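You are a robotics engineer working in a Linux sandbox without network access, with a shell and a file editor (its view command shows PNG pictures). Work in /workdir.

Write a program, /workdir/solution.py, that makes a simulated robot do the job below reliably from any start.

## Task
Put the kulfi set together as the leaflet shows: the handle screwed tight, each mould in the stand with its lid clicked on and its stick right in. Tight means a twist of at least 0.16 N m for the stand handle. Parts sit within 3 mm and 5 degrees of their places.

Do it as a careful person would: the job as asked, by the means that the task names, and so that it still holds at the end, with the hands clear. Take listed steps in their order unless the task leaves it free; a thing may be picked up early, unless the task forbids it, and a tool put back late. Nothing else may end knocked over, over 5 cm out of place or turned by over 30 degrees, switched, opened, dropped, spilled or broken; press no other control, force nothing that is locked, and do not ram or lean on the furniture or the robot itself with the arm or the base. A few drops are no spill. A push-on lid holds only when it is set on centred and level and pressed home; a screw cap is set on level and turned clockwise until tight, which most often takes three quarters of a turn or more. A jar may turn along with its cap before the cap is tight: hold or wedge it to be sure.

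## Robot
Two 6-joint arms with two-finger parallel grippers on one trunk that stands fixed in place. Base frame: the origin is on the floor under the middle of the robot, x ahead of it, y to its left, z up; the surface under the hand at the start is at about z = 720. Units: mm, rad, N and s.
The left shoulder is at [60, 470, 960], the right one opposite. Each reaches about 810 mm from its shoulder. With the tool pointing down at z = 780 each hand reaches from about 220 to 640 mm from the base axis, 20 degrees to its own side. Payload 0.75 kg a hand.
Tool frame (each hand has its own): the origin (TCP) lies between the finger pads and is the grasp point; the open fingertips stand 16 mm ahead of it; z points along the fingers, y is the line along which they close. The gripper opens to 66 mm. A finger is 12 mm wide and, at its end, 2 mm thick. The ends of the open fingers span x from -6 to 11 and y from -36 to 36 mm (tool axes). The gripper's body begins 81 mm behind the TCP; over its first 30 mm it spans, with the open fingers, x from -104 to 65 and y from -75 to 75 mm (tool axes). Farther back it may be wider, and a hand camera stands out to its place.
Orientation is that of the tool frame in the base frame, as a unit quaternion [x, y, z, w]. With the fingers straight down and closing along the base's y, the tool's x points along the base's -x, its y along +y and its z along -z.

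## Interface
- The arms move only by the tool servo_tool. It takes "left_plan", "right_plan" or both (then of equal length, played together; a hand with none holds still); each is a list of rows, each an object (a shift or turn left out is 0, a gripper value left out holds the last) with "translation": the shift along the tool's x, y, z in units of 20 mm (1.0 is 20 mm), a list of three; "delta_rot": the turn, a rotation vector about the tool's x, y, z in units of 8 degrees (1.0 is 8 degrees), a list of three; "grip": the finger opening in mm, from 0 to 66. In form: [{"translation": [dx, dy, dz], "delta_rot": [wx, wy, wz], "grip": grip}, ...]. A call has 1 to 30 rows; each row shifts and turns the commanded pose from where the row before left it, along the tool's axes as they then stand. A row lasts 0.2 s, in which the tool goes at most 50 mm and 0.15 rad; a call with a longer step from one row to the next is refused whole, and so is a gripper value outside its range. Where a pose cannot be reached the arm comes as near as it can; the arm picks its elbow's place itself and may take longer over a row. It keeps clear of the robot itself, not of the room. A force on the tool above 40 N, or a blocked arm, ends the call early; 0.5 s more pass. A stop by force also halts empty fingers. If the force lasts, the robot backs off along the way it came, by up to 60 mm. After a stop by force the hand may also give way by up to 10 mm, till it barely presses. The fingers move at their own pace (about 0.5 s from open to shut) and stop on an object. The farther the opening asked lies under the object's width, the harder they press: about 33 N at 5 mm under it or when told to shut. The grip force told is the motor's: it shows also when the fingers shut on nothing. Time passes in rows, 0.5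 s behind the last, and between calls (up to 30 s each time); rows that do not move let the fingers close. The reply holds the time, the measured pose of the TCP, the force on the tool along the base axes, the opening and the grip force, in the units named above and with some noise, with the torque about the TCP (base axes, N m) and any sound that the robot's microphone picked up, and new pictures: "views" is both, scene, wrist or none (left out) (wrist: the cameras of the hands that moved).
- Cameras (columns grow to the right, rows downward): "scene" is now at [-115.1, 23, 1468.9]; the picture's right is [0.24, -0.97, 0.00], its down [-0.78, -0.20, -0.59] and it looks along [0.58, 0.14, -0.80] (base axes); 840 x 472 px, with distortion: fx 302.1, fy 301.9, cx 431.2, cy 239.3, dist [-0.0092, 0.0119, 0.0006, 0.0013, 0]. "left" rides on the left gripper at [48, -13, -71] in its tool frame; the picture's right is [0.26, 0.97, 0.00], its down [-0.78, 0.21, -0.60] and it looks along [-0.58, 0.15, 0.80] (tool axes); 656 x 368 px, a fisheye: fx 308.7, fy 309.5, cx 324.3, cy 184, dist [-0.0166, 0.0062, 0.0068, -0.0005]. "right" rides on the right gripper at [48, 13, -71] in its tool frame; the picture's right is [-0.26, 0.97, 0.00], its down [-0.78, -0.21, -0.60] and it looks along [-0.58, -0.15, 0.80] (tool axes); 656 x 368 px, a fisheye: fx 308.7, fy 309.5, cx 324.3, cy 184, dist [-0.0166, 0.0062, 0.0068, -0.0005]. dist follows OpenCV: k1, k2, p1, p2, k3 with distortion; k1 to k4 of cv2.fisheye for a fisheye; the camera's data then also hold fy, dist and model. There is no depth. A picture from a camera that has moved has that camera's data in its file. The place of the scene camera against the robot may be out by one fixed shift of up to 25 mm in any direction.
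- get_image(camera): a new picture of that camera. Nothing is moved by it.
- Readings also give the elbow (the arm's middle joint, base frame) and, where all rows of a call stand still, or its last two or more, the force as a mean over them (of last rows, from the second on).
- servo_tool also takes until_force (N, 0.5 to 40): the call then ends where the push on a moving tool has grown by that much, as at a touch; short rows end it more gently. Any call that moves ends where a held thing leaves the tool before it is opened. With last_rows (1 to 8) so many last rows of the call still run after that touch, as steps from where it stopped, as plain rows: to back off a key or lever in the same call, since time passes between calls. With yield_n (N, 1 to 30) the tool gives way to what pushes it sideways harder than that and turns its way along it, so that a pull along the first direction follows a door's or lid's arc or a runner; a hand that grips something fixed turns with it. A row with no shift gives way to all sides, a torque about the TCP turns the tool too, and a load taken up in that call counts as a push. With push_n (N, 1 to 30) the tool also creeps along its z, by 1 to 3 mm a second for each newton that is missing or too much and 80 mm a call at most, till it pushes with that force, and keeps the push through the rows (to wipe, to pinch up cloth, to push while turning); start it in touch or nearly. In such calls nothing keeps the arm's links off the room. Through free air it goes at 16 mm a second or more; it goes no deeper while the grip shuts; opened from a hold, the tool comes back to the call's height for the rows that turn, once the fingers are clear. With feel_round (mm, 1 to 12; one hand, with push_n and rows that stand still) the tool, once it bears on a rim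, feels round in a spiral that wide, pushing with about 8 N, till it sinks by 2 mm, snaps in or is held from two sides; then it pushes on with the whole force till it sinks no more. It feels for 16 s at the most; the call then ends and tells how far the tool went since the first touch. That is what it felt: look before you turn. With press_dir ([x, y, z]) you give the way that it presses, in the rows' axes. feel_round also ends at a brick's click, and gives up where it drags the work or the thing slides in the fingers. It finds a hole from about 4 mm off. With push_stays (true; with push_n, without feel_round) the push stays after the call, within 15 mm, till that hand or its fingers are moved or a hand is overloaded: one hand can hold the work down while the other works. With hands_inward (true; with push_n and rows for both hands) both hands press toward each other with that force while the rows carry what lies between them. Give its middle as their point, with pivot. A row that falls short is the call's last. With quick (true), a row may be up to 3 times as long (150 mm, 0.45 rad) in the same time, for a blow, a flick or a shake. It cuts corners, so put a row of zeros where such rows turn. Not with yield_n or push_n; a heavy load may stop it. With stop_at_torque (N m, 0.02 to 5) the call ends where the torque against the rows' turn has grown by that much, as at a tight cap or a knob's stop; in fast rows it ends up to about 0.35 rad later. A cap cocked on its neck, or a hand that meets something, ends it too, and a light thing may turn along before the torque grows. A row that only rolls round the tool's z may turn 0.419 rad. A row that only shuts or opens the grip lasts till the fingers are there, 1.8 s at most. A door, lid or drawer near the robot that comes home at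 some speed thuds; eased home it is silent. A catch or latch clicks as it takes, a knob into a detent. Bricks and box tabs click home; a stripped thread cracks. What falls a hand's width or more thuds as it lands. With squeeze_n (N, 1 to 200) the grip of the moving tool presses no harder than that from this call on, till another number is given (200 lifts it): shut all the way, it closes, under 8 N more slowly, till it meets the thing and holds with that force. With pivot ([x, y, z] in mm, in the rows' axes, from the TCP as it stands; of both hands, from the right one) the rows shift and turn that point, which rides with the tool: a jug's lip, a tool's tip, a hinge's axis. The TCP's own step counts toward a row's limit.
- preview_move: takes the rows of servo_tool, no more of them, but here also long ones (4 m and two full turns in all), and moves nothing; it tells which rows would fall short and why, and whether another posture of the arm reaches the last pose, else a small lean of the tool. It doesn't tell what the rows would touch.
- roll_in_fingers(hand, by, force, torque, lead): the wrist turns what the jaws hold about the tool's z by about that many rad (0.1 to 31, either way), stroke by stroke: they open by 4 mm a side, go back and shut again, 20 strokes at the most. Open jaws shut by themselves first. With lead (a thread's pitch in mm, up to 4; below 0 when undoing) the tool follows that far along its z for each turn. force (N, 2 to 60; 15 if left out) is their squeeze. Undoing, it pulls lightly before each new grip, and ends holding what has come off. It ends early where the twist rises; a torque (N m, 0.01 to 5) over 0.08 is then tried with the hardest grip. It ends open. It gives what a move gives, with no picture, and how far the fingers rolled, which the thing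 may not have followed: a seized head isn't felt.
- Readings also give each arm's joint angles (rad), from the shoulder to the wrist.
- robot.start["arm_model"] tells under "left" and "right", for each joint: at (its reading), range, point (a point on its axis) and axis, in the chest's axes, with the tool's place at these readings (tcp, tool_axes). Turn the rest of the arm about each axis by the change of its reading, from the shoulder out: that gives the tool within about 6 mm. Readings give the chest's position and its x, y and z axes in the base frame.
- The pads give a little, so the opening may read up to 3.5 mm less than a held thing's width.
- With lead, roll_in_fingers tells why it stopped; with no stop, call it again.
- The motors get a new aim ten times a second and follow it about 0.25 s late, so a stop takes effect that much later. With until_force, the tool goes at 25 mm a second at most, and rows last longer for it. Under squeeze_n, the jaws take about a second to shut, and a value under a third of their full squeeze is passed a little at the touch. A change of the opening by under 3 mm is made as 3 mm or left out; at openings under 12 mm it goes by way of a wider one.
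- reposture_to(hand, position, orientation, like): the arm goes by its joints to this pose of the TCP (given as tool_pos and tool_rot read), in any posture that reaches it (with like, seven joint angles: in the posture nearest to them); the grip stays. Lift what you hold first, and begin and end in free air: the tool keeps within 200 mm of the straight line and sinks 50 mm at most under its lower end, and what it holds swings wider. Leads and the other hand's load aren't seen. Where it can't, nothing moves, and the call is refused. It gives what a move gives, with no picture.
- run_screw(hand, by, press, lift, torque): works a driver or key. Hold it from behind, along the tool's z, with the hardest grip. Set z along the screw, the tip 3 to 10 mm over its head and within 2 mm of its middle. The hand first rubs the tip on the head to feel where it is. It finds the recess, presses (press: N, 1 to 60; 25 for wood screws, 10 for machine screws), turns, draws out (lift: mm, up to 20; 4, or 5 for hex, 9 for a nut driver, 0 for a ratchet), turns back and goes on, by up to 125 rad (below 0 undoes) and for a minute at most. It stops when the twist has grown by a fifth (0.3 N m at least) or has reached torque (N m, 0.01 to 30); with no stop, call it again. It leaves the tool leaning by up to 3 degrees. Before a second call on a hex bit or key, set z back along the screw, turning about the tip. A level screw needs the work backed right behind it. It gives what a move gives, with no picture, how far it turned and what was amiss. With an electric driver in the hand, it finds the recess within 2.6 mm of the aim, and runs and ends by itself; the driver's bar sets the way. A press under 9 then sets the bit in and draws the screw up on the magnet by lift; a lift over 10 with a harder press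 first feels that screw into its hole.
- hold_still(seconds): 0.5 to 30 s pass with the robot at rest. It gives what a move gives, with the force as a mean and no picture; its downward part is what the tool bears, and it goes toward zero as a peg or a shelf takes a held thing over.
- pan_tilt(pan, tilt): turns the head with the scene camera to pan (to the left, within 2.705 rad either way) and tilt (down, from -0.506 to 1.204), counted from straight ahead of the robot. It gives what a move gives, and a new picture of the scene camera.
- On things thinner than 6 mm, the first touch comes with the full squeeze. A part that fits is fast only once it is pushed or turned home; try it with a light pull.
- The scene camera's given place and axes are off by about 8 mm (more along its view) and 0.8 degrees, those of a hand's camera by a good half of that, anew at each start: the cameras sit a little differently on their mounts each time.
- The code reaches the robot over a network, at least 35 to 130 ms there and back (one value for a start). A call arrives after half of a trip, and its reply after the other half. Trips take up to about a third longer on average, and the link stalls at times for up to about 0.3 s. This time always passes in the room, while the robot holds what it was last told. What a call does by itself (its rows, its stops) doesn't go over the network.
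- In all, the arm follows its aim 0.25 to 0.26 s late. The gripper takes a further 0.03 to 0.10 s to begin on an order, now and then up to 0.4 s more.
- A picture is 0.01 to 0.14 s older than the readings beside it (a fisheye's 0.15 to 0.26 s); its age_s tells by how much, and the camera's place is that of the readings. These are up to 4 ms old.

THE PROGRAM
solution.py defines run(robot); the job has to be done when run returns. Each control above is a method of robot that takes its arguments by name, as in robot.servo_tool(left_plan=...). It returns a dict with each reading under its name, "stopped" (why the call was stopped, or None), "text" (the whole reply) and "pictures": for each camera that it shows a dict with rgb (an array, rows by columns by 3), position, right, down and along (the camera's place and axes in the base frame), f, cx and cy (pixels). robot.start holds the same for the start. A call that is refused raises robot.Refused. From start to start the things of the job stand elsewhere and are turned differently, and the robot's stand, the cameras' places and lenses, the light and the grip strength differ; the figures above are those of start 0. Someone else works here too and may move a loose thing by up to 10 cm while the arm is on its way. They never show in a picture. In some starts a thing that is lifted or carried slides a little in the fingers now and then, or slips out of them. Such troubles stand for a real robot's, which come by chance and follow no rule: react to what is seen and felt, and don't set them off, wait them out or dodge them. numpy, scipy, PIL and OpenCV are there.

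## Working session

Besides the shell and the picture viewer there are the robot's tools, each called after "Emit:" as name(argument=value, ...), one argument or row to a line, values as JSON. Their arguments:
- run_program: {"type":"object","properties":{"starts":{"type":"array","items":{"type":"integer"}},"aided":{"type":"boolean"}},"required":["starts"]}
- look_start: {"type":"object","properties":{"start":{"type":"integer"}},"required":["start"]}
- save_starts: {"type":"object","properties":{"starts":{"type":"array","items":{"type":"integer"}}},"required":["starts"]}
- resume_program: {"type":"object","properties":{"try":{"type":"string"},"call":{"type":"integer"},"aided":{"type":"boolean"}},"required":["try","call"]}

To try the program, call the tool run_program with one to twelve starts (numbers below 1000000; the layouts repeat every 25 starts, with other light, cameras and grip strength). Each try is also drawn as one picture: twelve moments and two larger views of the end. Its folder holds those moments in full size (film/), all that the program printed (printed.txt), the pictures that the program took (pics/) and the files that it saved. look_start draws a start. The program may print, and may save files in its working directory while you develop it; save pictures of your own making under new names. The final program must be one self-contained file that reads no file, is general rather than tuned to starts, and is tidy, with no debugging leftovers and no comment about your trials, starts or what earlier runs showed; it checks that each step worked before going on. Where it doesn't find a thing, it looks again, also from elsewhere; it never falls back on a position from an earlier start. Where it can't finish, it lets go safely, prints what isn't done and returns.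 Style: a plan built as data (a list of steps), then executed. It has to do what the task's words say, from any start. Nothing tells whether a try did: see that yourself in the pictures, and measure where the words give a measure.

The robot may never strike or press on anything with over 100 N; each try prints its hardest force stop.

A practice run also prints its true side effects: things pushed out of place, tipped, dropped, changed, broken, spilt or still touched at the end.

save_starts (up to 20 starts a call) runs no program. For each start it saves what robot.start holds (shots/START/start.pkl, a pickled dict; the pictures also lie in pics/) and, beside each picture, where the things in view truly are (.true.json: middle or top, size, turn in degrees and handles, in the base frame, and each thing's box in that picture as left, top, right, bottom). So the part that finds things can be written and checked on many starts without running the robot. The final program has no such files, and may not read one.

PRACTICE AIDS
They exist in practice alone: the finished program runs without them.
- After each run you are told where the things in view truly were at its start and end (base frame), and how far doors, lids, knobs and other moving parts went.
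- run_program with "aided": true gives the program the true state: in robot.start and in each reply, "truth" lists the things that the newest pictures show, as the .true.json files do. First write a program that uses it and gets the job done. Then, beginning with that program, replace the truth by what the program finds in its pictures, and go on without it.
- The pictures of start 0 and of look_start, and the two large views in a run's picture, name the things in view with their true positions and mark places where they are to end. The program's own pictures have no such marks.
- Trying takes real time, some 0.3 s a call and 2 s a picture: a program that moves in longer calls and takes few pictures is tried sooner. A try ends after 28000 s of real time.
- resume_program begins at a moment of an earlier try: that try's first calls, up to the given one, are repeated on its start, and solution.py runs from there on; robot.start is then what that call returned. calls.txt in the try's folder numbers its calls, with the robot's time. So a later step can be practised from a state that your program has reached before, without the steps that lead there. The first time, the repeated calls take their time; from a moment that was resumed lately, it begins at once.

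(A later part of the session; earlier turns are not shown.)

```bash
cd /workdir && cat src/job.py
```

```text
from carry import *  #dev
# ---------------------------------------------------------------- putting the set together

# Where a part goes in: the thing that takes it, the middle of the opening in that thing's axes, and how deep.
Joint = namedtuple("Joint", "base entry depth")

ON_STAND = (MOULD, LID, STICK)
HUB = len(SEATS)
PLACES = [*SEATS, 0 * UP]
LID_FOOT = SEAT_TOP + MOULD_HEIGHT - LID_OVERLAP
FOOT_HEIGHT = {HANDLE: HUB_TOP, MOULD: SEAT_TOP, LID: LID_FOOT, STICK: LID_FOOT + LID_HEIGHT - STICK_SHOULDER}
THREAD_LENGTH = 4.9
SCREW_REACH, SET_REACH = 555.0, 690.0
HALF_STROKE = 2.75
SNUG, TIGHT, WELL_TIGHT = 0.12, 0.18, 0.28


def likely_middle(misses):
    """Where an opening most likely is, from where it seems to be, after a part has missed it at these offsets."""
    spots = box(np.linspace(-4, 4, 33), np.linspace(-4, 4, 33), [0])
    odds = np.exp(-(spots ** 2).sum(1) / 3)
    for miss in misses:
        odds *= 1 - 0.8 * np.exp(-((spots - miss)[:, :2] ** 2).sum(1) / 5)
    return spots[np.argmax(odds)]


def expect_in(thing, joint):
    thing.frame.reset(joint.base.frame, pose(joint.entry - joint.depth * UP), SET_IN)


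class Job(Carrier):
    def __init__(self, robot):
        super().__init__(robot)
        self.stacks = [[] for _ in PLACES]
        self.clicked, self.misses = {}, []
        self.in_doubt, self.looked_over = True, False

    # ------------------------------------------------------------ what is done and what is open

    def has_fitted(self, kind, count):
        return kind.count - len(self.loose(kind)) >= count

    def loose(self, kind):
        return [t for t in self.inventory if t.kind is kind and not any(t in stack for stack in self.stacks)]

    def unfit(self, thing):
        """Count a part and those on it as not fitted any more, but a tight handle just as not tight."""
        for stack in self.stacks:
            if thing in stack and not (thing is self.handle and self.tight):
                del stack[stack.index(thing):]
        self.tight &= thing is not self.handle

    def lose(self, thing, reason):
        self.unfit(thing)
        return super().lose(thing, reason)

    def open_joints(self, kind):
        """The joints that a part of that kind can go into next, by the number of their place."""
        if kind is HANDLE:
            return {HUB: Joint(self.stand, STUD_TOP * UP, STUD_TOP - HUB_TOP - THREAD_LENGTH * (not self.tight))}
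        return {number: Joint(self.stand, SEATS[number] + RING_TOP * UP, RING_TOP - SEAT_TOP) if kind is MOULD else
                Joint(stack[-1], MOULD_HEIGHT * UP, LID_OVERLAP) if kind is LID else
                Joint(stack[-1], LID_HEIGHT * UP, STICK_SHOULDER)
                for number, stack in enumerate(self.stacks[:HUB]) if len(stack) == ON_STAND.index(kind)}

    def check_seat(self, thing, number):
        T = inv(self.stand.at) @ thing.at
        height = FOOT_HEIGHT[thing.kind] + THREAD_LENGTH * (thing is self.handle and not self.tight)
        off = apply(T, thing.kind.height / 2 * UP) - PLACES[number] - (height + thing.kind.height / 2) * UP
        print("FITTED", thing.kind.name, number, off, T[:2, 2], "t", self.robot.t)  #dev
        if np.linalg.norm(off) > 2.8 or T[2, 2] < np.cos(0.08):
            self.unfit(thing)
            raise Trouble("the %s does not sit in its place" % thing.kind.name)

    # ------------------------------------------------------------ choosing what goes where

    def best_put(self, arm, thing, lean):
        """The least effort to fit a part that is held with that lean, with the heading and the place's number."""
        best = (np.inf, None, None)
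        for number, joint in self.open_joints(thing.kind).items():
            if self.clicked.get(thing, number) == number:
                space = self.space(without=[t for t in self.things if t.rides_on(thing.frame)]
                                   + [joint.base] * (joint.base is not self.stand))
                home = pose(apply(joint.base.at, joint.entry) - joint.depth * UP)
                cost, heading = self.best_heading(arm, space, thing.kind, home, lean, joint.depth + 22)
                best = min(best, (cost, heading, number), key=first)
        return best

    def get_at(self, things):
        """The ways to pick up one of these things; where there is none, the stand makes room for the next attempt."""
        ways = self.ways_to_pick(things)
        if not ways:
            kind, spot = things[0].kind, things[0].at[:3, 3]
            place_cost = self.place_cost(nearest(self.arms, spot), kind)
            room = min(np.linalg.norm(self.stand.at[:3, 3] - spot) + 70, 280)
            self.bring_stand(lambda T: place_cost(T) + max(0.0, room - np.linalg.norm(T[:3, 3] - spot)) / 8)
            raise Trouble("no hand could get at a %s" % kind.name)
        return ways

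    def choose(self, kind):
        """The easiest way to pick up a part of that kind so that it can be fitted; the stand is moved if need be."""
        askew = [thing for thing in self.loose(kind) if thing.rides_on(self.stand.frame)]
        for moves_left in (2, 1, 0):
            picks, puts = self.get_at(askew or self.loose(kind)), {}
            for way in picks:
                if (way.arm, way.lean) not in puts:
                    put_cost = self.best_put(way.arm, way.thing, way.lean)[0]
                    puts[way.arm, way.lean] = way._replace(cost=way.cost + put_cost)
            best = min(puts.values(), key=first)
            print("CHOOSE", kind.name, best.arm.hand, "lean %.0f pick %.1f all %.1f" % (np.degrees(best.lean), picks[0].cost, best.cost))  #dev
            if best.cost < (picks[0].cost + EASY if moves_left == 2 and not askew else np.inf):
                return best
            if moves_left:
                self.bring_stand(self.place_cost(picks[0].arm, kind))
        if kind is STICK:
            raise Trouble("no hand can bring a stick to its place")
        return picks[0]

    def place_cost(self, arm, kind):
        """How awkward the open places are for an arm, as a function of the stand's pose."""
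        seats = np.array([SEATS[number] for number in self.open_joints(MOULD if kind is HANDLE else kind)])

        def cost(T):
            outward, to_shoulder = (seats @ T[:3, :3].T)[:, :2], (SHOULDER[arm.hand] - apply(T, seats))[:, :2]
            distance = np.linalg.norm(to_shoulder, axis=1)
            facing = (outward * to_shoulder).sum(1) / (RING_SPACING * distance)
            each = np.maximum(np.abs(distance - 440) - 70, 0) / 40 + 4 * np.maximum(-0.3 - facing, 0)
            return each.min() + np.minimum(each, 4).mean() + 5 * (kind is HANDLE and self.beyond_reach(arm, T))
        return cost

    def beyond_reach(self, setter, T):
        """By how much the stand at T is too far for that arm to set the handle on, or for any arm to turn it."""
        return max(0.0, min(span(arm, T[:3, 3]) for arm in self.arms) - SCREW_REACH, span(setter, T[:3, 3]) - SET_REACH)

    # ------------------------------------------------------------ fitting a part

    def fit(self, kind):
        """Bring one more part of that kind into its joint."""
        if not self.holder():
            way = self.choose(kind)
            if self.shaken:
                self.look_over()
            self.take(way)
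        arm = self.holder()
        thing, lean = arm.held, held_lean(arm.held)
        _, heading, number = self.best_put(arm, thing, lean)
        if number is None or thing.kind not in (kind, STICK):
            if thing.kind is kind is STICK:
                self.bring_stand(self.place_cost(arm, kind))
            else:
                self.put_down(arm)
            raise Trouble("the %s could not be fitted the way it was held" % thing.kind.name)
        self.insert(arm, number, arm.at[:3, :3] if thing in self.clicked else hand_axes(heading, lean))

    def insert(self, arm, number, axes):
        """Put the held part into the joint at that place, with the tool at these axes and the other hand watching."""
        thing, kind, watcher = arm.held, arm.held.kind, self.other(arm)
        joint, aside = self.open_joints(kind)[number], likely_middle(self.misses)
        if thing in self.clicked:
            joint.base.frame.reset(self.stand.frame, pose(SEATS[number] + SEAT_TOP * UP), FIXED)

        def foot(height):
            return apply(joint.base.at, joint.entry) + aside + height * UP

        def held_at(height):
            return upright_pose(thing.frame.T, foot(height), axes)

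        self.go_to_work(arm, [held_at(22), held_at(-joint.depth)])
        self.check_hold(arm)
        self.watch(watcher, foot(3), [backed(held_at(-joint.depth), 60), held_at(-joint.depth), held_at(8)], [thing])
        self.see(watcher, thing)
        if self.misses and joint.base is not self.stand and thing not in self.clicked:
            self.look(watcher, joint.base)
            self.check_seat(joint.base, number)
        arm.move(held_at(11), step=5.0)
        arm.creep(thing.frame.T[:3, 3], foot(5))
        self.check_hold(arm)
        self.see(watcher, thing)
        try:
            self.heard = ""
            self.lower(arm, foot, joint.depth - 3 * (kind is STICK))
            if kind is LID and thing not in self.clicked:
                self.click(arm, foot(0), axes)
                self.clicked[thing] = number
        except Trouble:
            arm.move(shifted(arm.at, (foot(20) - thing.at[:3, 3]) * UP), step=8.0)
            raise
        finally:
            for part in [self.stand] + self.stacks[number]:
                self.doubt(part, 0.4)
        expect_in(thing, joint)
        let_go(arm)
        self.confirm(thing, arm, watcher)
        self.check_seat(thing, number)
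        self.stacks[number].append(thing)
        self.looked_over = False

    def see(self, arm, thing):
        """Make sure of where a part is against the stand; a mould needs no more than the camera of its own hand."""
        stand_seen, seen = self.look(arm, self.stand, thing)
        if stand_seen is False or not (seen or thing.kind is MOULD):
            self.confirm(thing if stand_seen and thing.rides_on(self.stand.frame) else self.stand, arm)
            raise Trouble("the %s is not to be seen at the stand" % thing.kind.name)

    def lower(self, arm, foot, depth):
        """Let the held part down into its joint, but not where it is held up."""
        thing = arm.held
        arm.settle(thing.frame.T[:3, 3], foot(2.5), 0.8, 1.5, 4)
        landed = None
        for height in [h for h in (-1.5, -4, -8, -14, -23, -36, -52) if h > 2 - depth] + [-depth]:
            arm.creep(thing.frame.T[:3, 3], foot(height), free=False)
            off = thing.at[:3, 3] - foot(height)
            landed = off + likely_middle(self.misses) if landed is None else landed
            print("    lower", height, thing.at[:3, 3] - foot(0), arm.force)  #dev
            if off[2] > (3.2 if height > -5 else 6.0):
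                self.misses.append(landed)
                raise Trouble("the %s does not go in" % thing.kind.name)

    def click(self, arm, middle, axes):
        """Press the held lid down, harder and harder, until it snaps."""
        lid, trim = arm.held, 0 * UP
        for force in range(5, 34, 4):
            off = (middle - lid.at[:3, 3]) * (1, 1, 0)
            trim = np.clip(trim + 0.5 * off, -3, 3)
            stopped = arm.press(upright_pose(lid.frame.T, lid.at[:3, 3] + off + trim, axes), LID.pad, force)
            print("    press", force, lid.at[:3, 3] - middle, lid.at[:2, 2] * 57.3, arm.force)  #dev
            if stopped or "snap" in self.heard or lid.at[2, 3] < middle[2] - 2 * LID_OVERLAP:
                break
        arm.press(upright_pose(lid.frame.T, np.r_[middle[:2], lid.at[2, 3]], axes), LID.pad, 0)
        if "snap" not in self.heard:
            raise Trouble("the lid does not click")

    # ------------------------------------------------------------ the handle

    def set_handle_on(self):
        setter = self.holder() or self.get_at([self.handle])[0].arm
        if self.beyond_reach(setter, self.stand.at) > 10 and not self.handle.rides_on(self.stand.frame):
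            if setter.held:
                self.put_down(setter)
            self.bring_stand(self.place_cost(setter, HANDLE))
        self.fit(HANDLE)

    def screw(self):
        """Turn the handle stroke by stroke, pressing the stand down, until the twist stops a slow stroke."""
        stand, handle = self.stand, self.handle
        arm = nearest(self.free_arms, stand.at[:3, 3])
        if span(arm, stand.at[:3, 3]) > SCREW_REACH + 20:
            self.bring_stand(lambda T: max(span(arm, T[:3, 3]), SCREW_REACH - 10))

        def on_knob(roll=-HALF_STROKE):
            upright = pose(apply(handle.at, HANDLE.grip_height * UP) - HANDLE.grip_height * UP)
            return grasp_pose(HANDLE, upright, bearing(arm.hand, stand.at[:3, 3]) - roll, 0.0)

        def stroke(angle, pace, push, twist):
            arm.move(on_knob())
            arm.settle(HANDLE.pad, apply(handle.at, HANDLE.grip_height * UP), 0.9, 2.5, 3)
            self.shut_on(arm, handle)
            arm.press(on_knob(), HANDLE.pad, push)
            stopped = arm.roll(angle, pace, stop_at_torque=twist)
            self.state(arm, "rolled %s %.2f %.2f" % (bool(stopped), twist, arm.joints[5] + HALF_STROKE))  #dev
            arm.press(arm.at, HANDLE.pad, 0)
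            arm.grip(HANDLE.grip_width + FINGER_ROOM)
            arm.roll(-HALF_STROKE - arm.joints[5])
            stand.frame.loosen(SLID * (2, 2, 1, 1, 1, 5))
            handle.frame.reset(stand.frame, pose(handle.frame.T[2, 3] * UP), (0.2, 0.2, 1.0, 0.005, 0.005, 1e-4))
            self.see(self.other(arm), handle)
            print("  foot", handle.frame.T[:3, 3], self.true(handle), self.true(stand))  #dev
            return "torque" in str(stopped)

        sweep = [on_knob(roll) for roll in np.linspace(-HALF_STROKE, HALF_STROKE, 7)]
        self.go_to_work(arm, [backed(on_knob(), 45)] + sweep, HANDLE.grip_width + FINGER_ROOM)
        self.watch(self.other(arm), apply(stand.at, 80 * UP), sweep, [handle, stand])
        self.see(self.other(arm), handle)
        print("  foot", handle.frame.T[:3, 3], self.true(handle), self.true(stand))  #dev
        wanted = WELL_TIGHT
        for _ in range(10):
            if stroke(2 * HALF_STROKE, 0.3, 8, SNUG):
                self.tight = stroke(0.56, 0.02, 14, wanted) and handle.frame.T[2, 3] < HUB_TOP + 1.5
                wanted = max(TIGHT, wanted - 0.05)
            if self.tight:
                return arm.move(backed(on_knob(), 45))
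        raise Trouble("the handle does not get tight")

    # ------------------------------------------------------------ checking and recovering

    def take_stock(self):
        """Free the hands that hold nothing, and find all things whose places are not known."""
        for arm in self.arms:
            if arm.held and arm.width < EMPTY:
                print(self.lose(arm.held, "has slipped out of the fingers"))
            if arm.held:
                self.find_in_fingers(arm)
            elif arm.shut:
                let_go(arm)
        self.survey()
        for thing in self.missing:
            if not (self.stand.found and thing.kind in FOOT_HEIGHT and self.find_on_stand(thing)):
                raise Trouble("a %s cannot be found" % thing.kind.name)
        self.in_doubt = False

    def find_on_stand(self, thing):
        """Look for a part in the joints that it may have dropped into."""
        for number, joint in self.open_joints(thing.kind).items():
            expect_in(thing, joint)
            thing.found = True
            thing.found = self.inspect(thing)
            if thing.found:
                if thing.kind is not LID or thing in self.clicked:
                    self.stacks[number].append(thing)
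                return True
        return False

    def look_over(self):
        """See the parts on the stand anew, but for moulds under lids, and check that each sits in its place."""
        parts = [(t, number) for number, stack in enumerate(self.stacks) for t in stack
                 if t.kind is not MOULD or number not in self.clicked.values()]
        self.just_seen.clear()
        for thing, _ in parts:
            self.doubt(thing, 0.6)
        for thing, number in parts:
            if not (thing in self.just_seen or self.inspect(thing) or thing.kind is MOULD):
                raise self.lose(thing, "is not where it was left")
            self.check_seat(thing, number)
        self.shaken, self.looked_over = False, True

    def note_trouble(self):
        self.try_elsewhere()
        self.in_doubt = True

    def forget_troubles(self):
        self.spent_sights.clear()
        self.misses.clear()

    def give_up(self):
        """Set down what is held, and take the hands away."""
        for arm in self.arms:
            with suppress(Trouble, self.robot.Refused):
                if arm.held:
                    self.put_down(arm)
                elif arm.shut:
                    let_go(arm)
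        with suppress(Trouble, self.robot.Refused):
            self.park_both()


# ---------------------------------------------------------------- the plan

Step = namedtuple("Step", "goal do is_done attempts")


def make_plan(job):
    goals = {MOULD: "put mould %d in the stand", LID: "click lid %d on", STICK: "put stick %d in"}
    fittings = [Step(goal % count, partial(job.fit, kind), partial(job.has_fitted, kind, count), 10)
                for kind, goal in goals.items() for count in range(1, kind.count + 1)]
    return [Step("find all the parts", job.take_stock, lambda: not job.in_doubt, 4),
            Step("set the handle on the stand", job.set_handle_on, partial(job.has_fitted, HANDLE, 1), 10),
            Step("screw the handle tight", job.screw, lambda: job.tight, 6),
            *fittings,
            Step("look the set over", job.look_over, lambda: job.looked_over, 4),
            Step("take the hands clear", job.park_both, job.parked, 3)]


def run(robot):
    """Always do the first step of the plan that is not done, so that what has come undone is done again."""
    robot = Counted(robot)  #dev
    job = Job(robot)
    job = dev_job(job)  #dev
    plan, failures = make_plan(job), Counter()
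    while undone := [step for step in plan if not step.is_done()]:
        step = undone[0]
        checkpoint(job, "s%02d" % plan.index(step))  #dev
        if failures[step.goal] == step.attempts:
            job.give_up()
            print("Not done:", "; ".join(step.goal for step in plan if not step.is_done()))
            return
        if step.goal not in failures:
            job.forget_troubles()
        try:
            step.do()
        except (Trouble, robot.Refused, np.linalg.LinAlgError) as trouble:
            print("TROUBLE", job.robot.n, "t", job.robot.t, end=" ")  #dev
            print("%s: %s" % (step.goal, trouble))
            job.note_trouble()
        failures[step.goal] += not step.is_done()
    print("The kulfi set is put together.")
```

```bash
cd /workdir && cat src/carry.py src/moves.py
```

```text
from survey import *  #dev
# ---------------------------------------------------------------- moving things about the table

Way = namedtuple("Way", "cost arm thing lean heading")

EASY = 1.2
STAND_WEIGHT = 5.0
HANGING = np.array([1.5, 1.5, 4.0, 0.025, 0.025, 0.15])


def lean_cost(lean):
    return 1.5 * (lean - 0.15) ** 2 + 2 * max(0.0, -lean)


def carry_poses(way, change, count=9):
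    """Tool poses along a shift and turn of the thing that is held that way."""
    return [grasp_pose(way.thing.kind, shifted(way.thing.at, d[:3]), way.heading + d[5], way.lean)
            for d in np.linspace(0, change, count)]


class Carrier(Survey):
    def __init__(self, robot):
        super().__init__(robot)
        self.tight = self.shaken = False

    def rise(self, thing):
        """How far a thing has to be lifted to come free."""
        if thing.rides_on(self.stand.frame):
            return {MOULD: 55.0, STICK: 85.0}.get(thing.kind, 25.0)
        return 52.0 if thing.kind is STICK else 25.0

    def ways_to_pick(self, things):
        """The ways to pick up any one of these things, the easiest first."""
        ways = [Way(cost + lean_cost(lean), arm, thing, lean, heading)
                for thing in things for space in [self.space(without=[thing])]
                for arm in self.free_arms for lean in LEANS
                for cost, heading in [self.best_heading(arm, space, thing.kind, thing.at, lean, self.rise(thing))]
                if np.isfinite(cost)]
        return sorted(ways, key=first)

    def take(self, way):
        self.pick(way.arm, way.thing, way.heading, way.lean)
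        rise = self.rise(way.thing)
        take_along(way.arm, way.thing)
        way.arm.move(shifted(way.arm.at, rise * UP))
        self.find_in_fingers(way.arm)

    def put_down(self, arm, path=()):
        """Stand the held thing on a free spot of the table, away from a path of the stand."""
        thing, kind, lean = arm.held, arm.held.kind, held_lean(arm.held)
        space = self.space(without=[thing])
        taken = np.vstack([space.balls[:-1, :2]] + [apply(T, STAND.cloud[::8])[:, :2] for T in path])
        spots = [np.r_[SHOULDER[arm.hand][:2], self.world.table.at[2, 3]] + r * spoke
                 for r in range(330, 680, 30) for spoke in spokes(72)]
        near = [(max(0.0, 80 - room) / 20 + np.linalg.norm(spot - thing.at[:3, 3]) / 200, spot)
                for spot in spots if self.on_table(spot, 60.0)
                for room in [np.linalg.norm(taken - spot[:2], axis=1).min()] if room > kind.radius + 20]
        least, heading, foot = np.inf, None, None
        for base, spot in sorted(near, key=first):
            if base < least:
                cost, turn = self.best_heading(arm, space, kind, pose(spot), lean, 25.0)
                least, heading, foot = min((least, heading, foot), (base + cost / 2, turn, spot), key=first)
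        if foot is None:
            raise Trouble("there is no room on the table for the %s" % kind.name)

        def held_at(height):
            return upright_pose(thing.frame.T, foot + height * UP, hand_axes(heading, lean))

        self.go_to_work(arm, [held_at(20), held_at(0)])
        self.find_in_fingers(arm)
        arm.move(held_at(7), step=5.0)
        arm.creep(thing.frame.T[:3, 3], foot - 0.5 * UP, free=False)
        thing.frame.reset(self.world.table, pose(thing.at[:3, 3] * (1, 1, 0)), 3 * SLID)
        let_go(arm)
        self.confirm(thing, arm)

    def stand_moves(self, cost):
        """Shifts and turns of the stand, the best first, each with how high to carry it and what is in the way."""
        here, choices = self.stand.at, []
        others = [t for t in self.things if not t.rides_on(self.stand.frame) and t.frame.parent is self.world.table]
        clouds = [apply(t.at, t.kind.cloud)[::3] for t in others]
        points, owner = np.vstack(clouds), np.repeat(np.arange(len(others)), [len(c) for c in clouds])
        shifts = [0 * UP] + [r * spoke for r in (25, 50, 80, 110, 145, 180, 220, 260, 310) for spoke in spokes(24)]
        changes = [np.r_[shift, 0, 0, turn] for shift in shifts if self.on_table(here[:3, 3] + shift, 95.0)
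                   for turn in np.radians(np.arange(-180, 181, 15))]
        rated = [(cost(nudge(here, d)) + np.linalg.norm(d[:3]) / 250 + 0.15 * abs(d[5]), d) for d in changes]
        for base, change in sorted(rated, key=first):
            if sum(choice[0] < base for choice in choices) > 40:
                break
            poses = between(here, nudge(here, change), 30.0, 0.3)
            gaps = np.array([np.abs(apply(inv(T), points)[:, :2]).max(1) - PLATE for T in poses])
            swept = {others[k] for k in owner[gaps.min(0) < 7]}
            blocking = {others[k] for k in owner[gaps[-1] < 14]} | {t for t in swept if t.kind is not LID}
            if all(t.kind in (MOULD, LID, HANDLE) for t in blocking):
                lift = 40.0 if swept - blocking else 15.0
                choices.append((base + 2.5 * len(blocking) + lift / 30, change, lift, blocking))
        return [choice[1:] for choice in sorted(choices, key=first)]

    def bring_stand(self, cost):
        """Carry the stand to where the cost is least, after clearing its path."""
        can_be_cleared = lru_cache(lambda thing: bool(self.ways_to_pick([thing])))
        for change, lift, blocking in self.stand_moves(cost):
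            if np.linalg.norm(change[:3]) < 30 and abs(change[5]) < 0.3:
                return
            if all(map(can_be_cleared, blocking)) and self.way_to_carry(change, lift, blocking):
                print("STAND", self.stand.at[:2, 3], change[[0, 1, 5]], lift, [t.kind.name for t in blocking])  #dev
                while ways := self.ways_to_pick(blocking):
                    self.take(ways[0])
                    self.put_down(ways[0].arm, [nudge(self.stand.at, d) for d in np.linspace(0, change, 9)])
                    blocking.remove(ways[0].thing)
                if blocking:
                    raise Trouble("the path of the stand cannot be cleared")
                return self.carry_stand(change, lift)

    def way_to_carry(self, change, lift, without=()):
        """The easiest way to hold the stand, by its handle or else its stud, all through a move; or None."""
        grip = self.handle if self.handle.rides_on(self.stand.frame) else self.stand
        width, ways = grip.kind.grip_width + FINGER_ROOM, []
        space = self.space(without=[grip, *without])
        rest = self.space(without=[t for t in self.things if t.rides_on(self.stand.frame)] + [*without])
        for arm in self.free_arms:
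            for lean in LEANS[1:9]:
                for heading in bearing(arm.hand, grip.at[:3, 3]) + TURNS:
                    way = Way(lean_cost(lean), arm, grip, lean, heading)
                    ends = carry_poses(way, change, 2)
                    if max(wrist_reach(arm.hand, T) for T in ends) < EASY_REACH:
                        ways.append(way._replace(cost=way.cost + sum(effort(arm.hand, T, 20) for T in ends)))
        for way in sorted(ways, key=first)[:25]:
            poses = carry_poses(way, change)
            moving = [shifted(T, lift * UP) for T in poses] + [poses[-1], backed(poses[-1], 60)]
            if (space.least(way.arm, [poses[0], backed(poses[0], 30), backed(poses[0], 70)], width) > 4
                    and rest.least(way.arm, moving, width) > 8
                    and np.abs(np.diff([solve(way.arm.hand, T) for T in poses], axis=0)).max() < 1):
                return way
        return None

    def carry_stand(self, change, lift):
        """Move the stand in short legs and see after each that it has followed: a quarter turn would not show."""
        way = self.way_to_carry(change, lift)
        if not way:
            raise Trouble("no hand can get at the stand")
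        arm = way.arm
        self.pick(arm, way.thing, way.heading, way.lean, carry_poses(way, change))
        start, trim, self.shaken = self.stand.at, arm.trim, True
        taken = hold = inv(start) @ arm.at
        try:
            arm.trim = trim + arm.give(STAND_WEIGHT * UP)
            arm.settle(0 * UP, arm.at[:3, 3] + lift * UP, 4.0, 2.5, 3)
            lifted = hold = self.see_hold(arm, hold)
            for d in np.linspace(0, change, 2 + int(abs(change[5]) / 0.55))[1:]:
                arm.move(shifted(nudge(start, d), lift * UP) @ taken, step=5.0)
                hold = self.see_hold(arm, hold)
                if abs(azimuth((hold @ inv(lifted))[:3, 0])) > 0.15:
                    self.tight = False
                    raise Trouble("the stand does not turn with the hand")
        finally:
            arm.trim = trim
            self.set_stand_down(arm, hold)

    def see_hold(self, arm, hold):
        """The pose of the hand in the axes of the stand that it holds, seen anew; it has been hold."""
        self.stand.frame.reset(self.world.table, inv(self.world.table.at) @ arm.at @ inv(hold), HANGING, hold[2, 3])
        if arm.width < EMPTY or self.look(arm, self.stand)[0] is False:
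            raise Trouble("the stand is no longer in the fingers")
        self.state(arm, "hanging z %.1f tilt %s lag %.3f" % (self.stand.frame.T[2, 3], (self.stand.at[:2, 2] * 171).round(1), azimuth((inv(self.stand.at) @ arm.at @ inv(hold))[:3, 0])))  #dev
        return inv(self.stand.at) @ arm.at

    def set_stand_down(self, arm, hold):
        """Lower the stand until it is seen to stand flat: let go on an edge, it would jolt the moulds."""
        def flat():
            T = arm.at @ inv(hold)
            return pose(np.r_[T[:2, 3], self.world.table.at[2, 3]], rot_z(azimuth(T[:3, 0])))

        with suppress(Trouble):
            if arm.width > EMPTY:
                arm.move(flat() @ hold, step=3.0, free=False)
            for _ in range(4):
                hold = self.see_hold(arm, hold)
                miss = (flat() @ hold - arm.at)[:3, 3]
                print("    level", miss)  #dev
                if np.hypot(miss[0], miss[1]) < 2.0 and miss[2] > -1.2:
                    break
                arm.creep(0 * UP, arm.at[:3, 3] + miss - 0.5 * UP, free=False)
        self.stand.frame.reset(self.world.table, inv(self.world.table.at) @ flat(), 3 * SLID)
        self.state(arm, "down"); knob = apply(arm.at @ inv(hold), hold[2, 3] * UP); self.dev_release(arm)  #dev
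        let_go(arm)
        self.confirm(self.stand, arm)
        print("    released", knob - apply(self.stand.at, hold[2, 3] * UP))  #dev
from eyes import *  #dev
# ---------------------------------------------------------------- choosing poses, picking up and setting down

LEANS = np.radians([-12, 0, 12, 24, 35, 45, 53, 60, 66, 72, 81, 90])
TURNS = np.radians([0, -15, 15, -30, 30, -45, 45, -60, 60, -80, 80, -100, 100, -125, 125, -150, 150])
FINGER_ROOM, EMPTY = 20.0, 3.5
PARKED = {hand: pose((320, y, 1020), DOWN) for hand, y in zip(HANDS, (550, -550))}


def bearing(hand, point):
    return azimuth(point - SHOULDER[hand])


def span(arm, point):
    return np.linalg.norm((point - SHOULDER[arm.hand])[:2])


def nearest(arms, point):
    return min(arms, key=lambda arm: span(arm, point))


def grasp_pose(kind, T, heading, lean):
    """The tool pose that holds a thing of that kind at T; heading and lean count as if it were tipped upright."""
    R = align(UP, T[:3, 2]) @ hand_axes(heading, lean)
    pad = np.maximum(kind.pad, (20.5 - kind.grip_width / 2) * UP) if lies(T) else kind.pad
    return pose(apply(T, kind.grip_height * UP) - R @ pad, R)


def backed(T, distance):
    """A tool pose drawn back and up; a flat one also gets steeper, which keeps the wrist bent."""
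    steeper = np.cross(UP, T[:3, 2]) * max(0.0, T[2, 2] + 0.7) / 60
    return nudge(T, distance * np.r_[unit(0.5 * UP - T[:3, 2]), steeper])


def upright_pose(held, foot, axes):
    """The tool pose, turned least from axes, at which a thing held at that pose stands upright on foot."""
    R = align(axes @ held[:3, 2], UP) @ axes
    return pose(foot - R @ held[:3, 3], R)


def held_lean(thing):
    """The lean at which the tool holds a thing upright."""
    return np.arctan2(-thing.frame.T[0, 2], -thing.frame.T[2, 2])


def effort(hand, T, gap):
    """How much speaks against working at a tool pose with that clearance."""
    if gap < 4:
        return np.inf
    q = solve(hand, T)
    return (max(0.0, 16 - gap) ** 2 / 40 + max(0.0, wrist_reach(hand, T) - 540) / 40 + max(0.0, 0.5 - q[4]) * 4
            + 2 * (q[3] * np.sin(q[4])) ** 2 + 0.2 * q[3] ** 2 + 0.1 * q[5] ** 2)


def view_pose(arm, point, heading, lean, distance):
    R, mount = hand_axes(heading, lean), arm.camera.T
    return pose(point - R @ (mount[:3, 3] + distance * unit(mount[:3, 2] - 0.12 * mount[:3, 1])), R)


def take_along(arm, thing):
    """Let a thing ride in the shut fingers, which have centred it between them."""
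    held = inv(arm.at) @ thing.at
    axis = unit(held[:3, 2] * (1, 0, 1))
    middle = apply(held, thing.kind.grip_height * UP) * (1, 0, 1)
    centred = pose(middle - thing.kind.grip_height * axis, align(held[:3, 2], axis) @ held[:3, :3])
    thing.frame.reset(arm.tool, centred, IN_FINGERS, thing.kind.grip_height)
    arm.held = thing


def let_go(arm):
    arm.held = None
    arm.grip(arm.width + FINGER_ROOM + 1)
    arm.move(backed(arm.at, 60))


class Hands(Bench):
    def __init__(self, robot):
        super().__init__(robot)
        self.sight, self.spent_sights = -UP, []

    def try_elsewhere(self):
        """Shun the side from which a hand has last come or looked."""
        self.spent_sights.append(self.sight)

    def reluctance(self, arm, T):
        return 3.0 * sum((T @ arm.camera.T)[:3, 2] @ sight > 0.94 for sight in self.spent_sights)

    def travel(self, arm, target, width=None):
        """Go to a tool pose by a free way, and set empty fingers to that width there."""
        goal, self.sight = inverse(arm.hand, target), (target @ arm.camera.T)[:3, 2]
        if goal is None:
            raise NoWay("a place is out of the %s arm's reach" % arm.hand)
        if np.abs(target - arm.at).max() > 0.01:
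            load = arm.held and (arm.held.kind, arm.held.frame.T)
            corners = route(self.space(arm), arm, arm.joints, goal, arm.width, load)
            pace = 35.0 if load else 55.0
            arm.track([q for a, b in zip(corners, corners[1:]) for q in [*joint_steps(a, b, pace), b]])
        if width is not None and not arm.held and abs(width - arm.width) > 3:
            arm.grip(width)

    def park(self, arm):
        self.travel(arm, PARKED[arm.hand])

    def parked(self):
        return all(np.linalg.norm((arm.at - PARKED[arm.hand])[:3, 3]) < 45 for arm in self.arms)

    def park_both(self):
        with suppress(NoWay):
            self.park(self.arms[1])
        for arm in self.arms:
            self.park(arm)

    def go_to_work(self, arm, poses, width=None):
        """Travel to the first of some tool poses; the other arm is parked if it is in the way of any."""
        other = self.other(arm)
        space = Space([], [arm_cloud(other.hand, other.joints, other.width)])
        if min(space.clearance(arm, solve(arm.hand, T), OPEN) for T in poses) > 0:
            with suppress(NoWay):
                return self.travel(arm, poses[0], width)
        try:
            self.park(other)
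            self.travel(arm, poses[0], width)
        except NoWay:
            self.park_both()
            self.travel(arm, poses[0], width)

    def watch(self, arm, point, busy=(), besides=()):
        """Bring an arm's camera to where it sees a point well, clear of the other arm's busy poses."""
        worker = self.other(arm)
        space = self.space(arm, balls=[arm_cloud(worker.hand, solve(worker.hand, T), OPEN) for T in busy])
        marks = np.vstack([point + 20 * spokes(8), point + np.outer((0, 5, 10, 20), UP)])
        solids = [(PLATFORM, pose(25 * UP))] + [(t.kind.shape, t.at) for t in self.things if t not in besides]
        solids += [(shape, busy[-1] if busy else worker.at) for shape in (BODY, finger_solids(30))]
        choices = []
        for T in [arm.at] + [view_pose(arm, point, bearing(arm.hand, point) + turn, lean, distance)
                             for turn in TURNS[[0, 3, 4, 7, 8, 9, 10]] for lean in (-0.15, 0.1, 0.35, 0.6)
                             for distance in (180, 230, 290, 360, 440)]:
            eye, along = (T @ arm.camera.T)[:3, [3, 2]].T
            sight, distance = unit(point - eye), np.linalg.norm(point - eye)
            cost = effort(arm.hand, T, space.least(arm, [T], OPEN) - 12)
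            if np.isfinite(cost) and sight @ along > 0.95 and distance < 450:
                blockers = [(shape, shifted(at, -eye), 0.0) for shape, at in solids + [(finger_solids(OPEN), T)]]
                hidden = hidden_by(blockers, marks - eye).mean()
                head_on = 1 - (sight @ busy[-1][:3, 1]) ** 2 if busy else 0.0
                choices.append((0.3 * cost + 6 * hidden + distance / 120 + 1.2 * head_on ** 2 + self.reluctance(arm, T)
                                + 0.4 * (np.abs(T - arm.at).max() > 0.01), T))
        for _, T in sorted(choices, key=first)[:12]:
            with suppress(NoWay):
                return self.travel(arm, T, OPEN)
        raise NoWay("the %s camera finds no place to look from" % arm.hand)

    def inspect(self, thing, arm=None, places=2):
        """Go and look at a thing, from that many places if need be; tells whether it is there."""
        point = apply(thing.at, 0.6 * thing.kind.height * UP)
        arm = arm or nearest(self.free_arms, point)
        try:
            self.watch(arm, point, besides=[thing])
        except NoWay:
            self.park_both()
            self.watch(arm, point, besides=[thing])
        seen = bool(self.look(arm, thing)[0])
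        if not seen and places > 1:
            self.try_elsewhere()
            seen = self.inspect(thing, arm, places - 1)
            self.spent_sights.pop()
        return seen

    def confirm(self, thing, *arms):
        """See a thing from where these hand cameras are, or else from elsewhere."""
        if not any([self.look(arm, thing)[0] for arm in arms]) and not self.inspect(thing):
            raise self.lose(thing, "is not where it was left")
        print("  ", self.true(thing))  #dev

    def lose(self, thing, reason):
        """Forget where a thing is; returns the trouble to raise."""
        thing.found = thing.seen = self.stand.seen = False
        thing.frame.reset(self.world.table, pose(R=thing.at[:3, :3] if thing is self.stand else np.eye(3)), FIXED)
        for arm in self.arms:
            arm.held = None if arm.held is thing else arm.held
        return Trouble("the %s %s" % (thing.kind.name, reason))

    def best_heading(self, arm, space, kind, T, lean, rise):
        """The least effort, and its heading, to hold a thing at T and to come and go there."""
        best = (np.inf, 0.0)
        for heading in (azimuth(T[:3, 2]) if lies(T) else bearing(arm.hand, T[:3, 3])) + TURNS:
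            grasp = grasp_pose(kind, T, heading, lean)
            if wrist_reach(arm.hand, grasp) < EASY_REACH and effort(arm.hand, grasp, np.inf) < best[0]:
                poses = [grasp, backed(grasp, 30), backed(grasp, 70), shifted(grasp, rise * UP)]
                gap = space.least(arm, poses, kind.grip_width + FINGER_ROOM)
                best = min(best, (effort(arm.hand, grasp, gap) + self.reluctance(arm, grasp) / 2, heading))
        return best

    def pick(self, arm, thing, heading, lean, later=()):
        """Go to a thing, looking at it on the way, and shut the fingers on it."""
        kind = thing.kind

        def grasp():
            return grasp_pose(kind, thing.at, heading, lean)

        self.go_to_work(arm, [backed(grasp(), 70), grasp(), *later], min(OPEN, kind.grip_width + FINGER_ROOM))
        for distance in (28, 0):
            if not self.look(arm, thing)[0]:
                raise self.lose(thing, "is not where it was")
            arm.move(backed(grasp(), distance + 3 * (kind.pad is PAD_END or lies(thing.at))))
        self.look(arm, thing)
        arm.settle(kind.pad, apply(grasp(), kind.pad), 1.0, 1.2, 3)
        self.shut_on(arm, thing)

    def shut_on(self, arm, thing):
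        arm.grip(0)
        if abs(arm.width - thing.kind.grip_width + 1.5) > 3.5:
            raise self.lose(thing, "did not come between the fingers")

    def find_in_fingers(self, arm):
        """See how the held thing sits in the fingers; tells whether that is still much as it was."""
        thing, before = arm.held, arm.held.frame.T
        if arm.width < EMPTY:
            raise self.lose(thing, "is no longer in the fingers")
        pivot = pose(apply(before, thing.kind.grip_height * UP))
        self.doubt(thing, 0.5)
        for swing in (0.0, 0.5, -0.5, 1.0, -1.0, 1.5, -1.5):
            thing.frame.T = pivot @ pose(R=rot_y(swing)) @ inv(pivot) @ before
            if self.look(arm, thing)[0]:
                return thing.frame.T[:3, 2] @ before[:3, 2] > 0.96
        thing.frame.T = before
        return False

    def check_hold(self, arm):
        if not self.find_in_fingers(arm):
            raise Trouble("the %s has swung in the fingers" % arm.held.kind.name)
```

```bash
cd /workdir && cat src/arm.py src/room.py
```

```text
from spot import *  #dev
# ---------------------------------------------------------------- moving a soft arm exactly

# The lead, in rad, that a joint's aim needs against friction, and for each N m of weight that the joint bears.
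FRICTION = np.array([5.3, 3.8, 3.4, 1.8, 2.0, 5.2]) / 1000
FRICTION_PER_LOAD = np.array([0.0, 1.1, 1.4, 0.0, 0.0, 0.0]) / 1000
SAG_PER_LOAD = np.array([0.0, -2.8, -1.8, -22.0, -18.0, 0.0]) / 1000
STIFFNESS = np.array([75.0, 195.0, 205.0, 35.0, 75.0, 10.0]) * 1000
STILL = np.array([0.5, 0.6, 0.7, 0.8, 0.8, 2.0]) / 1000
ROW_UNITS, ROW_GRAIN = np.repeat([20.0, np.radians(8)], 3), 0.005
OPEN = 66.0


class Trouble(Exception):
    """A step did not go as it should."""


class NoWay(Trouble):
    """An arm cannot get to a pose; nothing has moved."""


def read_joints(reply, hand):
    """Joint angles, refined with the finer readings of the tool's and the elbow's places."""
    read = np.delete(reply[hand + "_joint angles"], 2) * MIRROR[hand]
    tool = pose(reply[hand + "_tool_pos"], Rotation.from_quat(reply[hand + "_tool_rot"]).as_matrix())
    T, points, axes = chain(hand, read)
    weight = np.repeat([10.0, 1250.0], 3)
    elbow = np.zeros((3, 6))
    elbow[:, :2] = np.cross(axes[:2], points[2] - points[0]).T
    A = np.vstack([jacobian(hand, read) * weight[:, None], 10 * elbow, 2500 * np.eye(6)])
    b = np.r_[difference(tool, T) * weight, 10 * (reply[hand + "_elbow"] - points[2]), np.zeros(6)]
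    return read + np.linalg.lstsq(A, b, rcond=None)[0]


def between(A, B, step=25.0, turn=0.1):
    """Evenly spaced poses from just after A to B."""
    d = difference(B, A)
    n = int(max(1, np.ceil(np.linalg.norm(d[:3]) / step), np.ceil(np.linalg.norm(d[3:]) / turn)))
    return [nudge(A, d * (i + 1) / n) for i in range(n)]


class Arm:
    """One arm. Each joint sticks until its aim leads it by more than its friction, so the aim gets that lead."""

    def __init__(self, robot, world, hand, on_reply):
        self.robot, self.hand, self.on_reply = robot, hand, on_reply
        self.tool = Tool(world, hand, read_joints(robot.start, hand))
        self.aim = forward(hand, self.tool.q)
        self.trim = np.zeros(6)
        mount = inv(self.aim) @ Picture(robot.start["pictures"][hand]).given
        self.camera = Frame(world, self.tool, mount, np.repeat([3.8, 0.006], 3))
        self.held, self.shut = None, False
        self.read(robot.start)

    @property
    def at(self):
        return self.tool.at

    @property
    def joints(self):
        return self.tool.true_joints(self.tool.q)

    def read(self, reply):
        self.tool.moved_to(read_joints(reply, self.hand))
        self.width = reply[self.hand + "_gripper_width"]
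        self.force, self.moment = np.array(reply[self.hand + "_force"]), np.array(reply[self.hand + "_moment"])  #dev

    def send(self, aims, rest=1, grip=None, turn=0.14, **options):
        """Play tool aims as rows; returns why the arm was stopped, or None."""
        rows = []
        dev = dict(hand=self.hand, q0=self.tool.q, a0=solve(self.hand, self.aim), aims=[solve(self.hand, T) for T in aims[-3:]])  #dev
        for target in aims:
            for T in between(self.aim, target, 45.0, turn):
                row = np.round(difference(inv(self.aim) @ T, np.eye(4)) / ROW_UNITS / ROW_GRAIN) * ROW_GRAIN
                rows.append({"translation": row[:3].tolist(), "delta_rot": row[3:].tolist()})
                T = self.aim @ nudge(np.eye(4), row * ROW_UNITS)
                self.aim = pose(T[:3, 3], rot(rotvec(T[:3, :3])))
        rows += [{"translation": [0.0, 0.0, 0.0]} for _ in range(rest)]
        if grip is not None:
            rows[0]["grip"] = float(np.clip(grip, 0, OPEN))
        for start in range(0, len(rows), 30):
            reply = self.robot.servo_tool(**{self.hand + "_plan": rows[start:start + 30]}, **options)
            self.on_reply(reply)
            if reply["stopped"]:
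                self.stay()
                return reply["stopped"]
        dev_move(self, dev, rest)  #dev
        return None

    def stay(self):
        """Make the pose that is read the arm's aim, so that the aim is known again."""
        self.aim = forward(self.hand, self.tool.q)
        with suppress(self.robot.Refused):
            self.on_reply(self.robot.reposture_to(
                hand=self.hand, position=self.aim[:3, 3].tolist(),
                orientation=Rotation.from_matrix(self.aim[:3, :3]).as_quat().tolist(),
                like=np.insert(self.tool.q * MIRROR[self.hand], 2, 0.0).tolist()))

    def sag(self, q):
        return self.trim + SAG_PER_LOAD * gravity_torques(self.hand, q)

    def friction(self, q):
        return FRICTION + FRICTION_PER_LOAD * np.abs(gravity_torques(self.hand, q))

    def lag(self):
        """How far the aim leads each joint, counted from the middle of the friction's band."""
        return solve(self.hand, self.aim) - self.tool.q - self.sag(self.tool.q)

    def learn_sag(self, way):
        """Correct the middle of the friction's band after a free move that ended with the joints going that way."""
        lag, friction = self.lag(), self.friction(self.tool.q)
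        pushed = np.where(way != 0, way, np.sign(lag) * (np.abs(lag) > friction))
        error = np.clip(np.abs(pushed) * (lag - pushed * friction), -0.02, 0.02)
        self.trim = np.clip(self.trim + 0.6 * error, -0.05, 0.05)

    def track(self, joints, free=True):
        """Follow true joint angles, one set a row."""
        last, way, aims = self.tool.q, np.zeros(6), []
        for q in map(self.tool.motor_joints, joints):
            moving = np.abs(q - last) > STILL
            turning = moving & (np.sign(q - last) != way)
            way = np.where(moving, np.sign(q - last), way)
            lead = self.sag(q) + way * self.friction(q)
            if turning[:3].any() and (not aims or np.abs(q - last).max() < 0.03):
                aims.append(forward(self.hand, last + lead))
            last = np.where(moving, q, last)
            aims.append(forward(self.hand, last + lead))
        stopped = self.send(aims, rest=2)
        if stopped:
            raise Trouble(stopped)
        if free and np.linalg.norm(forward(self.hand, joints[-1])[:3, 3] - self.at[:3, 3]) > 40:
            print("  short", forward(self.hand, joints[-1])[:3, 3], self.at[:3, 3], self.lag())  #dev
            self.stay()
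            raise Trouble("the %s arm fell short" % self.hand)
        if free:
            self.learn_sag(way * moving)

    def move(self, *targets, step=10.0, free=True):
        """In straight lines through true tool poses."""
        poses = [T for A, B in zip((self.at,) + targets, targets) for T in between(A, B, step)]
        joints = [inverse(self.hand, T) for T in poses]
        if any(q is None for q in joints):
            raise NoWay("a place is out of the %s arm's reach" % self.hand)
        self.track(joints, free)

    def creep(self, point, goal, free=True):
        """Shift the aim, without turning it, so that a point of the tool comes to goal."""
        before, lag, here = self.tool.q, self.lag(), apply(self.at, point)
        to_joints = np.linalg.inv(jacobian(self.hand, before))[:, :3]
        to_point = (carried(here - self.at[:3, 3]) @ jacobian(self.hand, self.tool.true_joints(before)))[:3]
        friction = np.maximum(self.friction(before), np.abs(lag))
        shift = wanted = goal - here
        for pitch in (2.0, 0.5, 0.15):
            shifts = shift + pitch * (np.indices((17, 17, 17)).reshape(3, -1).T - 8)
            lead = lag + shifts @ to_joints.T
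            miss = (lead - np.clip(lead, -friction, friction)) @ to_point.T - wanted
            cost = (miss ** 2) @ (1, 1, 0.3) + 0.003 * ((shifts - wanted) ** 2).sum(1)
            shift = shifts[np.argmin(cost)]
        stopped = self.send(between(self.aim, shifted(self.aim, shift), 5.0), rest=2)
        if stopped:
            raise Trouble(stopped)
        if free:
            moved = self.tool.q - before
            self.learn_sag(np.sign(moved) * (np.abs(moved) > 2 * STILL))

    def settle(self, point, goal, across=0.6, up=1.2, tries=5):
        for _ in range(tries):
            miss = goal - apply(self.at, point)
            print("    miss", miss.round(1))  #dev
            if np.hypot(miss[0], miss[1]) < across and abs(miss[2]) < up:
                break
            self.creep(point, goal)

    def give(self, force, point=0 * UP):
        """The lead that the joints need to bring a force to bear at a point of the tool."""
        return jacobian(self.hand, self.joints).T @ np.r_[force, np.cross(self.at[:3, :3] @ point, force)] / STIFFNESS

    def press(self, T, point, force):
        """Aim so that a point of the tool, held up at the tool pose T, pushes straight down with that force."""
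        q = self.tool.motor_joints(solve(self.hand, T))
        aim = forward(self.hand, q + self.sag(q) + self.give(-force * UP, point))
        return self.send(between(self.aim, aim, 4.0))

    def roll(self, angle, turn=0.4, **options):
        """Turn the last joint alone."""
        count = int(np.ceil(abs(angle) / turn))
        aims = [self.aim @ pose(R=rot_z(angle * (i + 1) / count)) for i in range(count)]
        return self.send(aims, turn=turn + 0.01, **options)

    def grip(self, width):
        self.shut = width == 0
        self.send([], grip=width)
from arm import *  #dev
from scipy.sparse.csgraph import dijkstra  #dev
# ---------------------------------------------------------------- things, and free ways between them

PAD_MIDDLE, PAD_END = np.array([0.5, 0.0, 4.0]), np.array([1.5, 0.0, 13.0])


class Kind:
    """What all things of one sort have in common.

    They are held with the pad point (tool axes) at grip_height, where they are grip_width wide;
    support is the share of their edges that a picture has to show.
    """

    def __init__(self, name, count, shape, looks, grip_height=0.0, grip_width=0.0, pad=PAD_MIDDLE, support=None):
        self.name, self.count, self.shape, self.looks, self.support = name, count, shape, looks, support
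        self.grip_height, self.grip_width, self.pad = grip_height, grip_width, pad
        rings = [np.array([x, y, z]) + r * spokes(int(4 + 0.7 * r)) for x, y, r0, z0, r1, z1, _ in shape.cones
                 for r, z in np.linspace((r0, z0), (r1, z1), int(2 + (z1 - z0) / 12))]
        points = np.vstack([shape.edges[:, :3]] + rings)
        self.cloud = points[np.unique(np.round(points / 5), axis=0, return_index=True)[1]]
        self.radius, self.height = np.hypot(points[:, 0], points[:, 1]).max(), points[:, 2].max()


STAND = Kind("stand", 1, stand_shape(), STAND_LOOKS, 62.0, 6.0, PAD_END, 0.4)
HANDLE = Kind("handle", 1, handle_shape(), HANDLE_LOOKS, 117.0, 27.4, PAD_MIDDLE, 0.32)
MOULD = Kind("mould", 4, mould_shape(), MOULD_LOOKS, 82.0, 42.0, PAD_MIDDLE, 0.29)
LID = Kind("lid", 4, lid_shape(), LID_LOOKS, 20.5, 16.8, PAD_END, 0.35)
STICK = Kind("stick", 4, stick_shape(), STICK_LOOKS, 100.0, 12.8, PAD_MIDDLE, 0.38)
BLOCK = Kind("stick block", 1, block_shape(), BLOCK_LOOKS, 30.0)
LEAFLET = Kind("leaflet", 1, leaflet_shape(), LEAFLET_LOOKS)
KINDS = (STAND, HANDLE, MOULD, LID, STICK, BLOCK, LEAFLET)


class Thing:
    """A thing that has yet to be found, or is at the place of its frame."""

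    def __init__(self, world, kind):
        self.kind, self.frame = kind, Frame(world, world.table, np.eye(4), FIXED)
        self.found, self.seen = False, False

    @property
    def at(self):
        return self.frame.at

    def rides_on(self, frame):
        above = self.frame
        while above is not None and above is not frame:
            above = getattr(above, "parent", None)
        return above is frame


FINGER = finger_solids(0.0).hulls[:2]
BODY = gripper_body()
BODY_CORNERS = np.vstack([box(*spans) for spans in GRIPPER_BOXES])
BODY_EDGES = np.vstack([box(*[np.linspace(*span, 9) if i == k else span for i, span in enumerate(spans)])
                        for spans in GRIPPER_BOXES for k in range(3)])
PLATFORM_FRONT, PLATFORM_TOP = 180.0, 838.0
PLATFORM = Shape()
PLATFORM.hull(box((-400, PLATFORM_FRONT), (-700, 700), (0, PLATFORM_TOP)))


def platform_gap(points):
    """The distance to the platform that the arms stand on."""
    return np.maximum(points[:, 0] - PLATFORM_FRONT, points[:, 2] - PLATFORM_TOP).min()


def arm_cloud(hand, q, width):
    """Balls (centre and radius) that cover an arm with room to spare."""
    T, joints, _ = chain(hand, q)
    fingers = [(0, side * (width / 2 + out), z) for side in (1, -1) for out, z in ((0, 10), (8, -15), (16, -45))]
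    hand_points = apply(T, np.vstack([BODY_CORNERS, fingers]))
    links = np.vstack([np.linspace(joints[2], joints[3], 8), np.linspace(joints[3], apply(T, (0, 0, -110)), 3)])
    return np.vstack([np.insert(hand_points, 3, 35.0, axis=1), np.insert(links, 3, 75.0, axis=1)])


class Space:
    """What an arm has to keep clear of: a floor, some things and further balls."""

    def __init__(self, things, balls=(), floor=TABLE_Z):
        self.floor = floor
        self.balls = np.vstack([np.insert(apply(t.at, t.kind.cloud), 3, 0.0, axis=1) for t in things]
                               + list(balls) + [np.zeros((1, 4))])

    def clearance(self, arm, q, width, load=None):
        """The least distance to the arm, its fingers at that opening and a load (kind, pose in the tool)."""
        T, joints, _ = chain(arm.hand, q)
        body, tips = apply(T, BODY_EDGES), box([2], (-width / 2, width / 2), [17])
        off, forearm = self.balls[:, :3] - joints[2], unit(joints[3] - joints[2])
        off -= np.outer(np.clip(off @ forearm, 0, FOREARM), forearm)
        gaps = [(np.linalg.norm(off, axis=1) - self.balls[:, 3]).min() - 40,
                body[:, 2].min() - self.floor, apply(T, tips)[:, 2].min() - self.floor + 6,
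                platform_gap(apply(T, tips)) - 10]
        if platform_gap(body) < 50:
            as_read = forward(arm.hand, arm.tool.motor_joints(q))
            gaps += [platform_gap(body) + 8, platform_gap(apply(as_read, BODY_EDGES))]
        points = (self.balls[:, :3] - T[:3, 3]) @ T[:3, :3]
        near = np.linalg.norm(points - (0, 0, -60), axis=1) - self.balls[:, 3] < 220
        if near.any():
            points, radii = points[near], self.balls[near, 3]
            folded = np.column_stack([points[:, 0], np.abs(points[:, 1]) - width / 2, points[:, 2]])
            for hulls, at in ((BODY.hulls, points), (FINGER, folded)):
                gaps += [((at @ planes[:, :3].T + planes[:, 3]).max(1) - radii).min() for planes in hulls]
            if load:
                x, y, z = apply(inv(load[1]), points).T
                gaps.append((np.max([np.hypot(x, y) - load[0].radius, -z, z - load[0].height], axis=0) - radii).min())
        if load:
            carried_points = apply(T @ load[1], load[0].cloud)
            gaps += [carried_points[:, 2].min() - self.floor, platform_gap(carried_points)]
        return min(gaps)

    def least(self, arm, poses, width, load=None, enough=0.0):
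        """The least clearance over tool poses; -inf if one is out of reach."""
        joints = [inverse(arm.hand, T, EASY_REACH) for T in poses]
        gap = np.inf if all(q is not None for q in joints) else -np.inf
        for q in joints:
            if gap > enough:
                gap = min(gap, self.clearance(arm, q, width, load))
        return gap


JOINT_TRAVEL = np.array([550.0, 550.0, 400.0, 200.0, 250.0, 200.0])


def joint_travel(a, b):
    return np.linalg.norm((b - a) * JOINT_TRAVEL)


def joint_steps(a, b, length):
    return np.linspace(a, b, 2 + int(joint_travel(a, b) / length))[1:]


def route(space, arm, start, goal, width, load, distance=18.0):
    """Corners of a short way in joint space that keeps its distance from everything, but for its ends."""
    def clearance(q):
        return space.clearance(arm, q, width, load)

    def clear(q):
        slack = [gap - 1 + distance / 120 * max(0.0, joint_travel(end, q) - 25) for end, gap in ends]
        return clearance(q) >= min(distance, *slack)

    ends = [(q, clearance(q)) for q in (start, goal)]
    detours = [shifted(forward(arm.hand, q), up * UP + rot_z(q[0]) @ (-back, aside, 0)) for q in (start, goal)
               for up in (0, 45, 100, 170) for back in (0, 50, 130, 220) for aside in (0, -90, 90)]
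    nodes = [start, goal] + [q for q in (inverse(arm.hand, T, EASY_REACH) for T in detours) if q is not None]
    spots = np.array(nodes) * JOINT_TRAVEL
    cost, checked = np.linalg.norm(spots[:, None] - spots, axis=2) + 30, set()
    for i in range(2, len(nodes)):
        if not clear(nodes[i]):
            cost[i] = cost[:, i] = 0
    while True:
        lengths, before = dijkstra(cost, indices=1, return_predecessors=True)
        if not np.isfinite(lengths[0]):
            if distance > 8:
                return route(space, arm, start, goal, width, load, 8.0)
            raise NoWay("the %s arm finds no free way" % arm.hand)
        way = [0]
        while way[-1] != 1:
            way.append(before[way[-1]])
        for i, j in zip(way, way[1:]):
            if (i, j) not in checked and not all(map(clear, joint_steps(nodes[i], nodes[j], 12.0))):
                cost[i, j] = cost[j, i] = 0
                break
            checked.add((i, j))
        else:
            return [nodes[i] for i in way]
```

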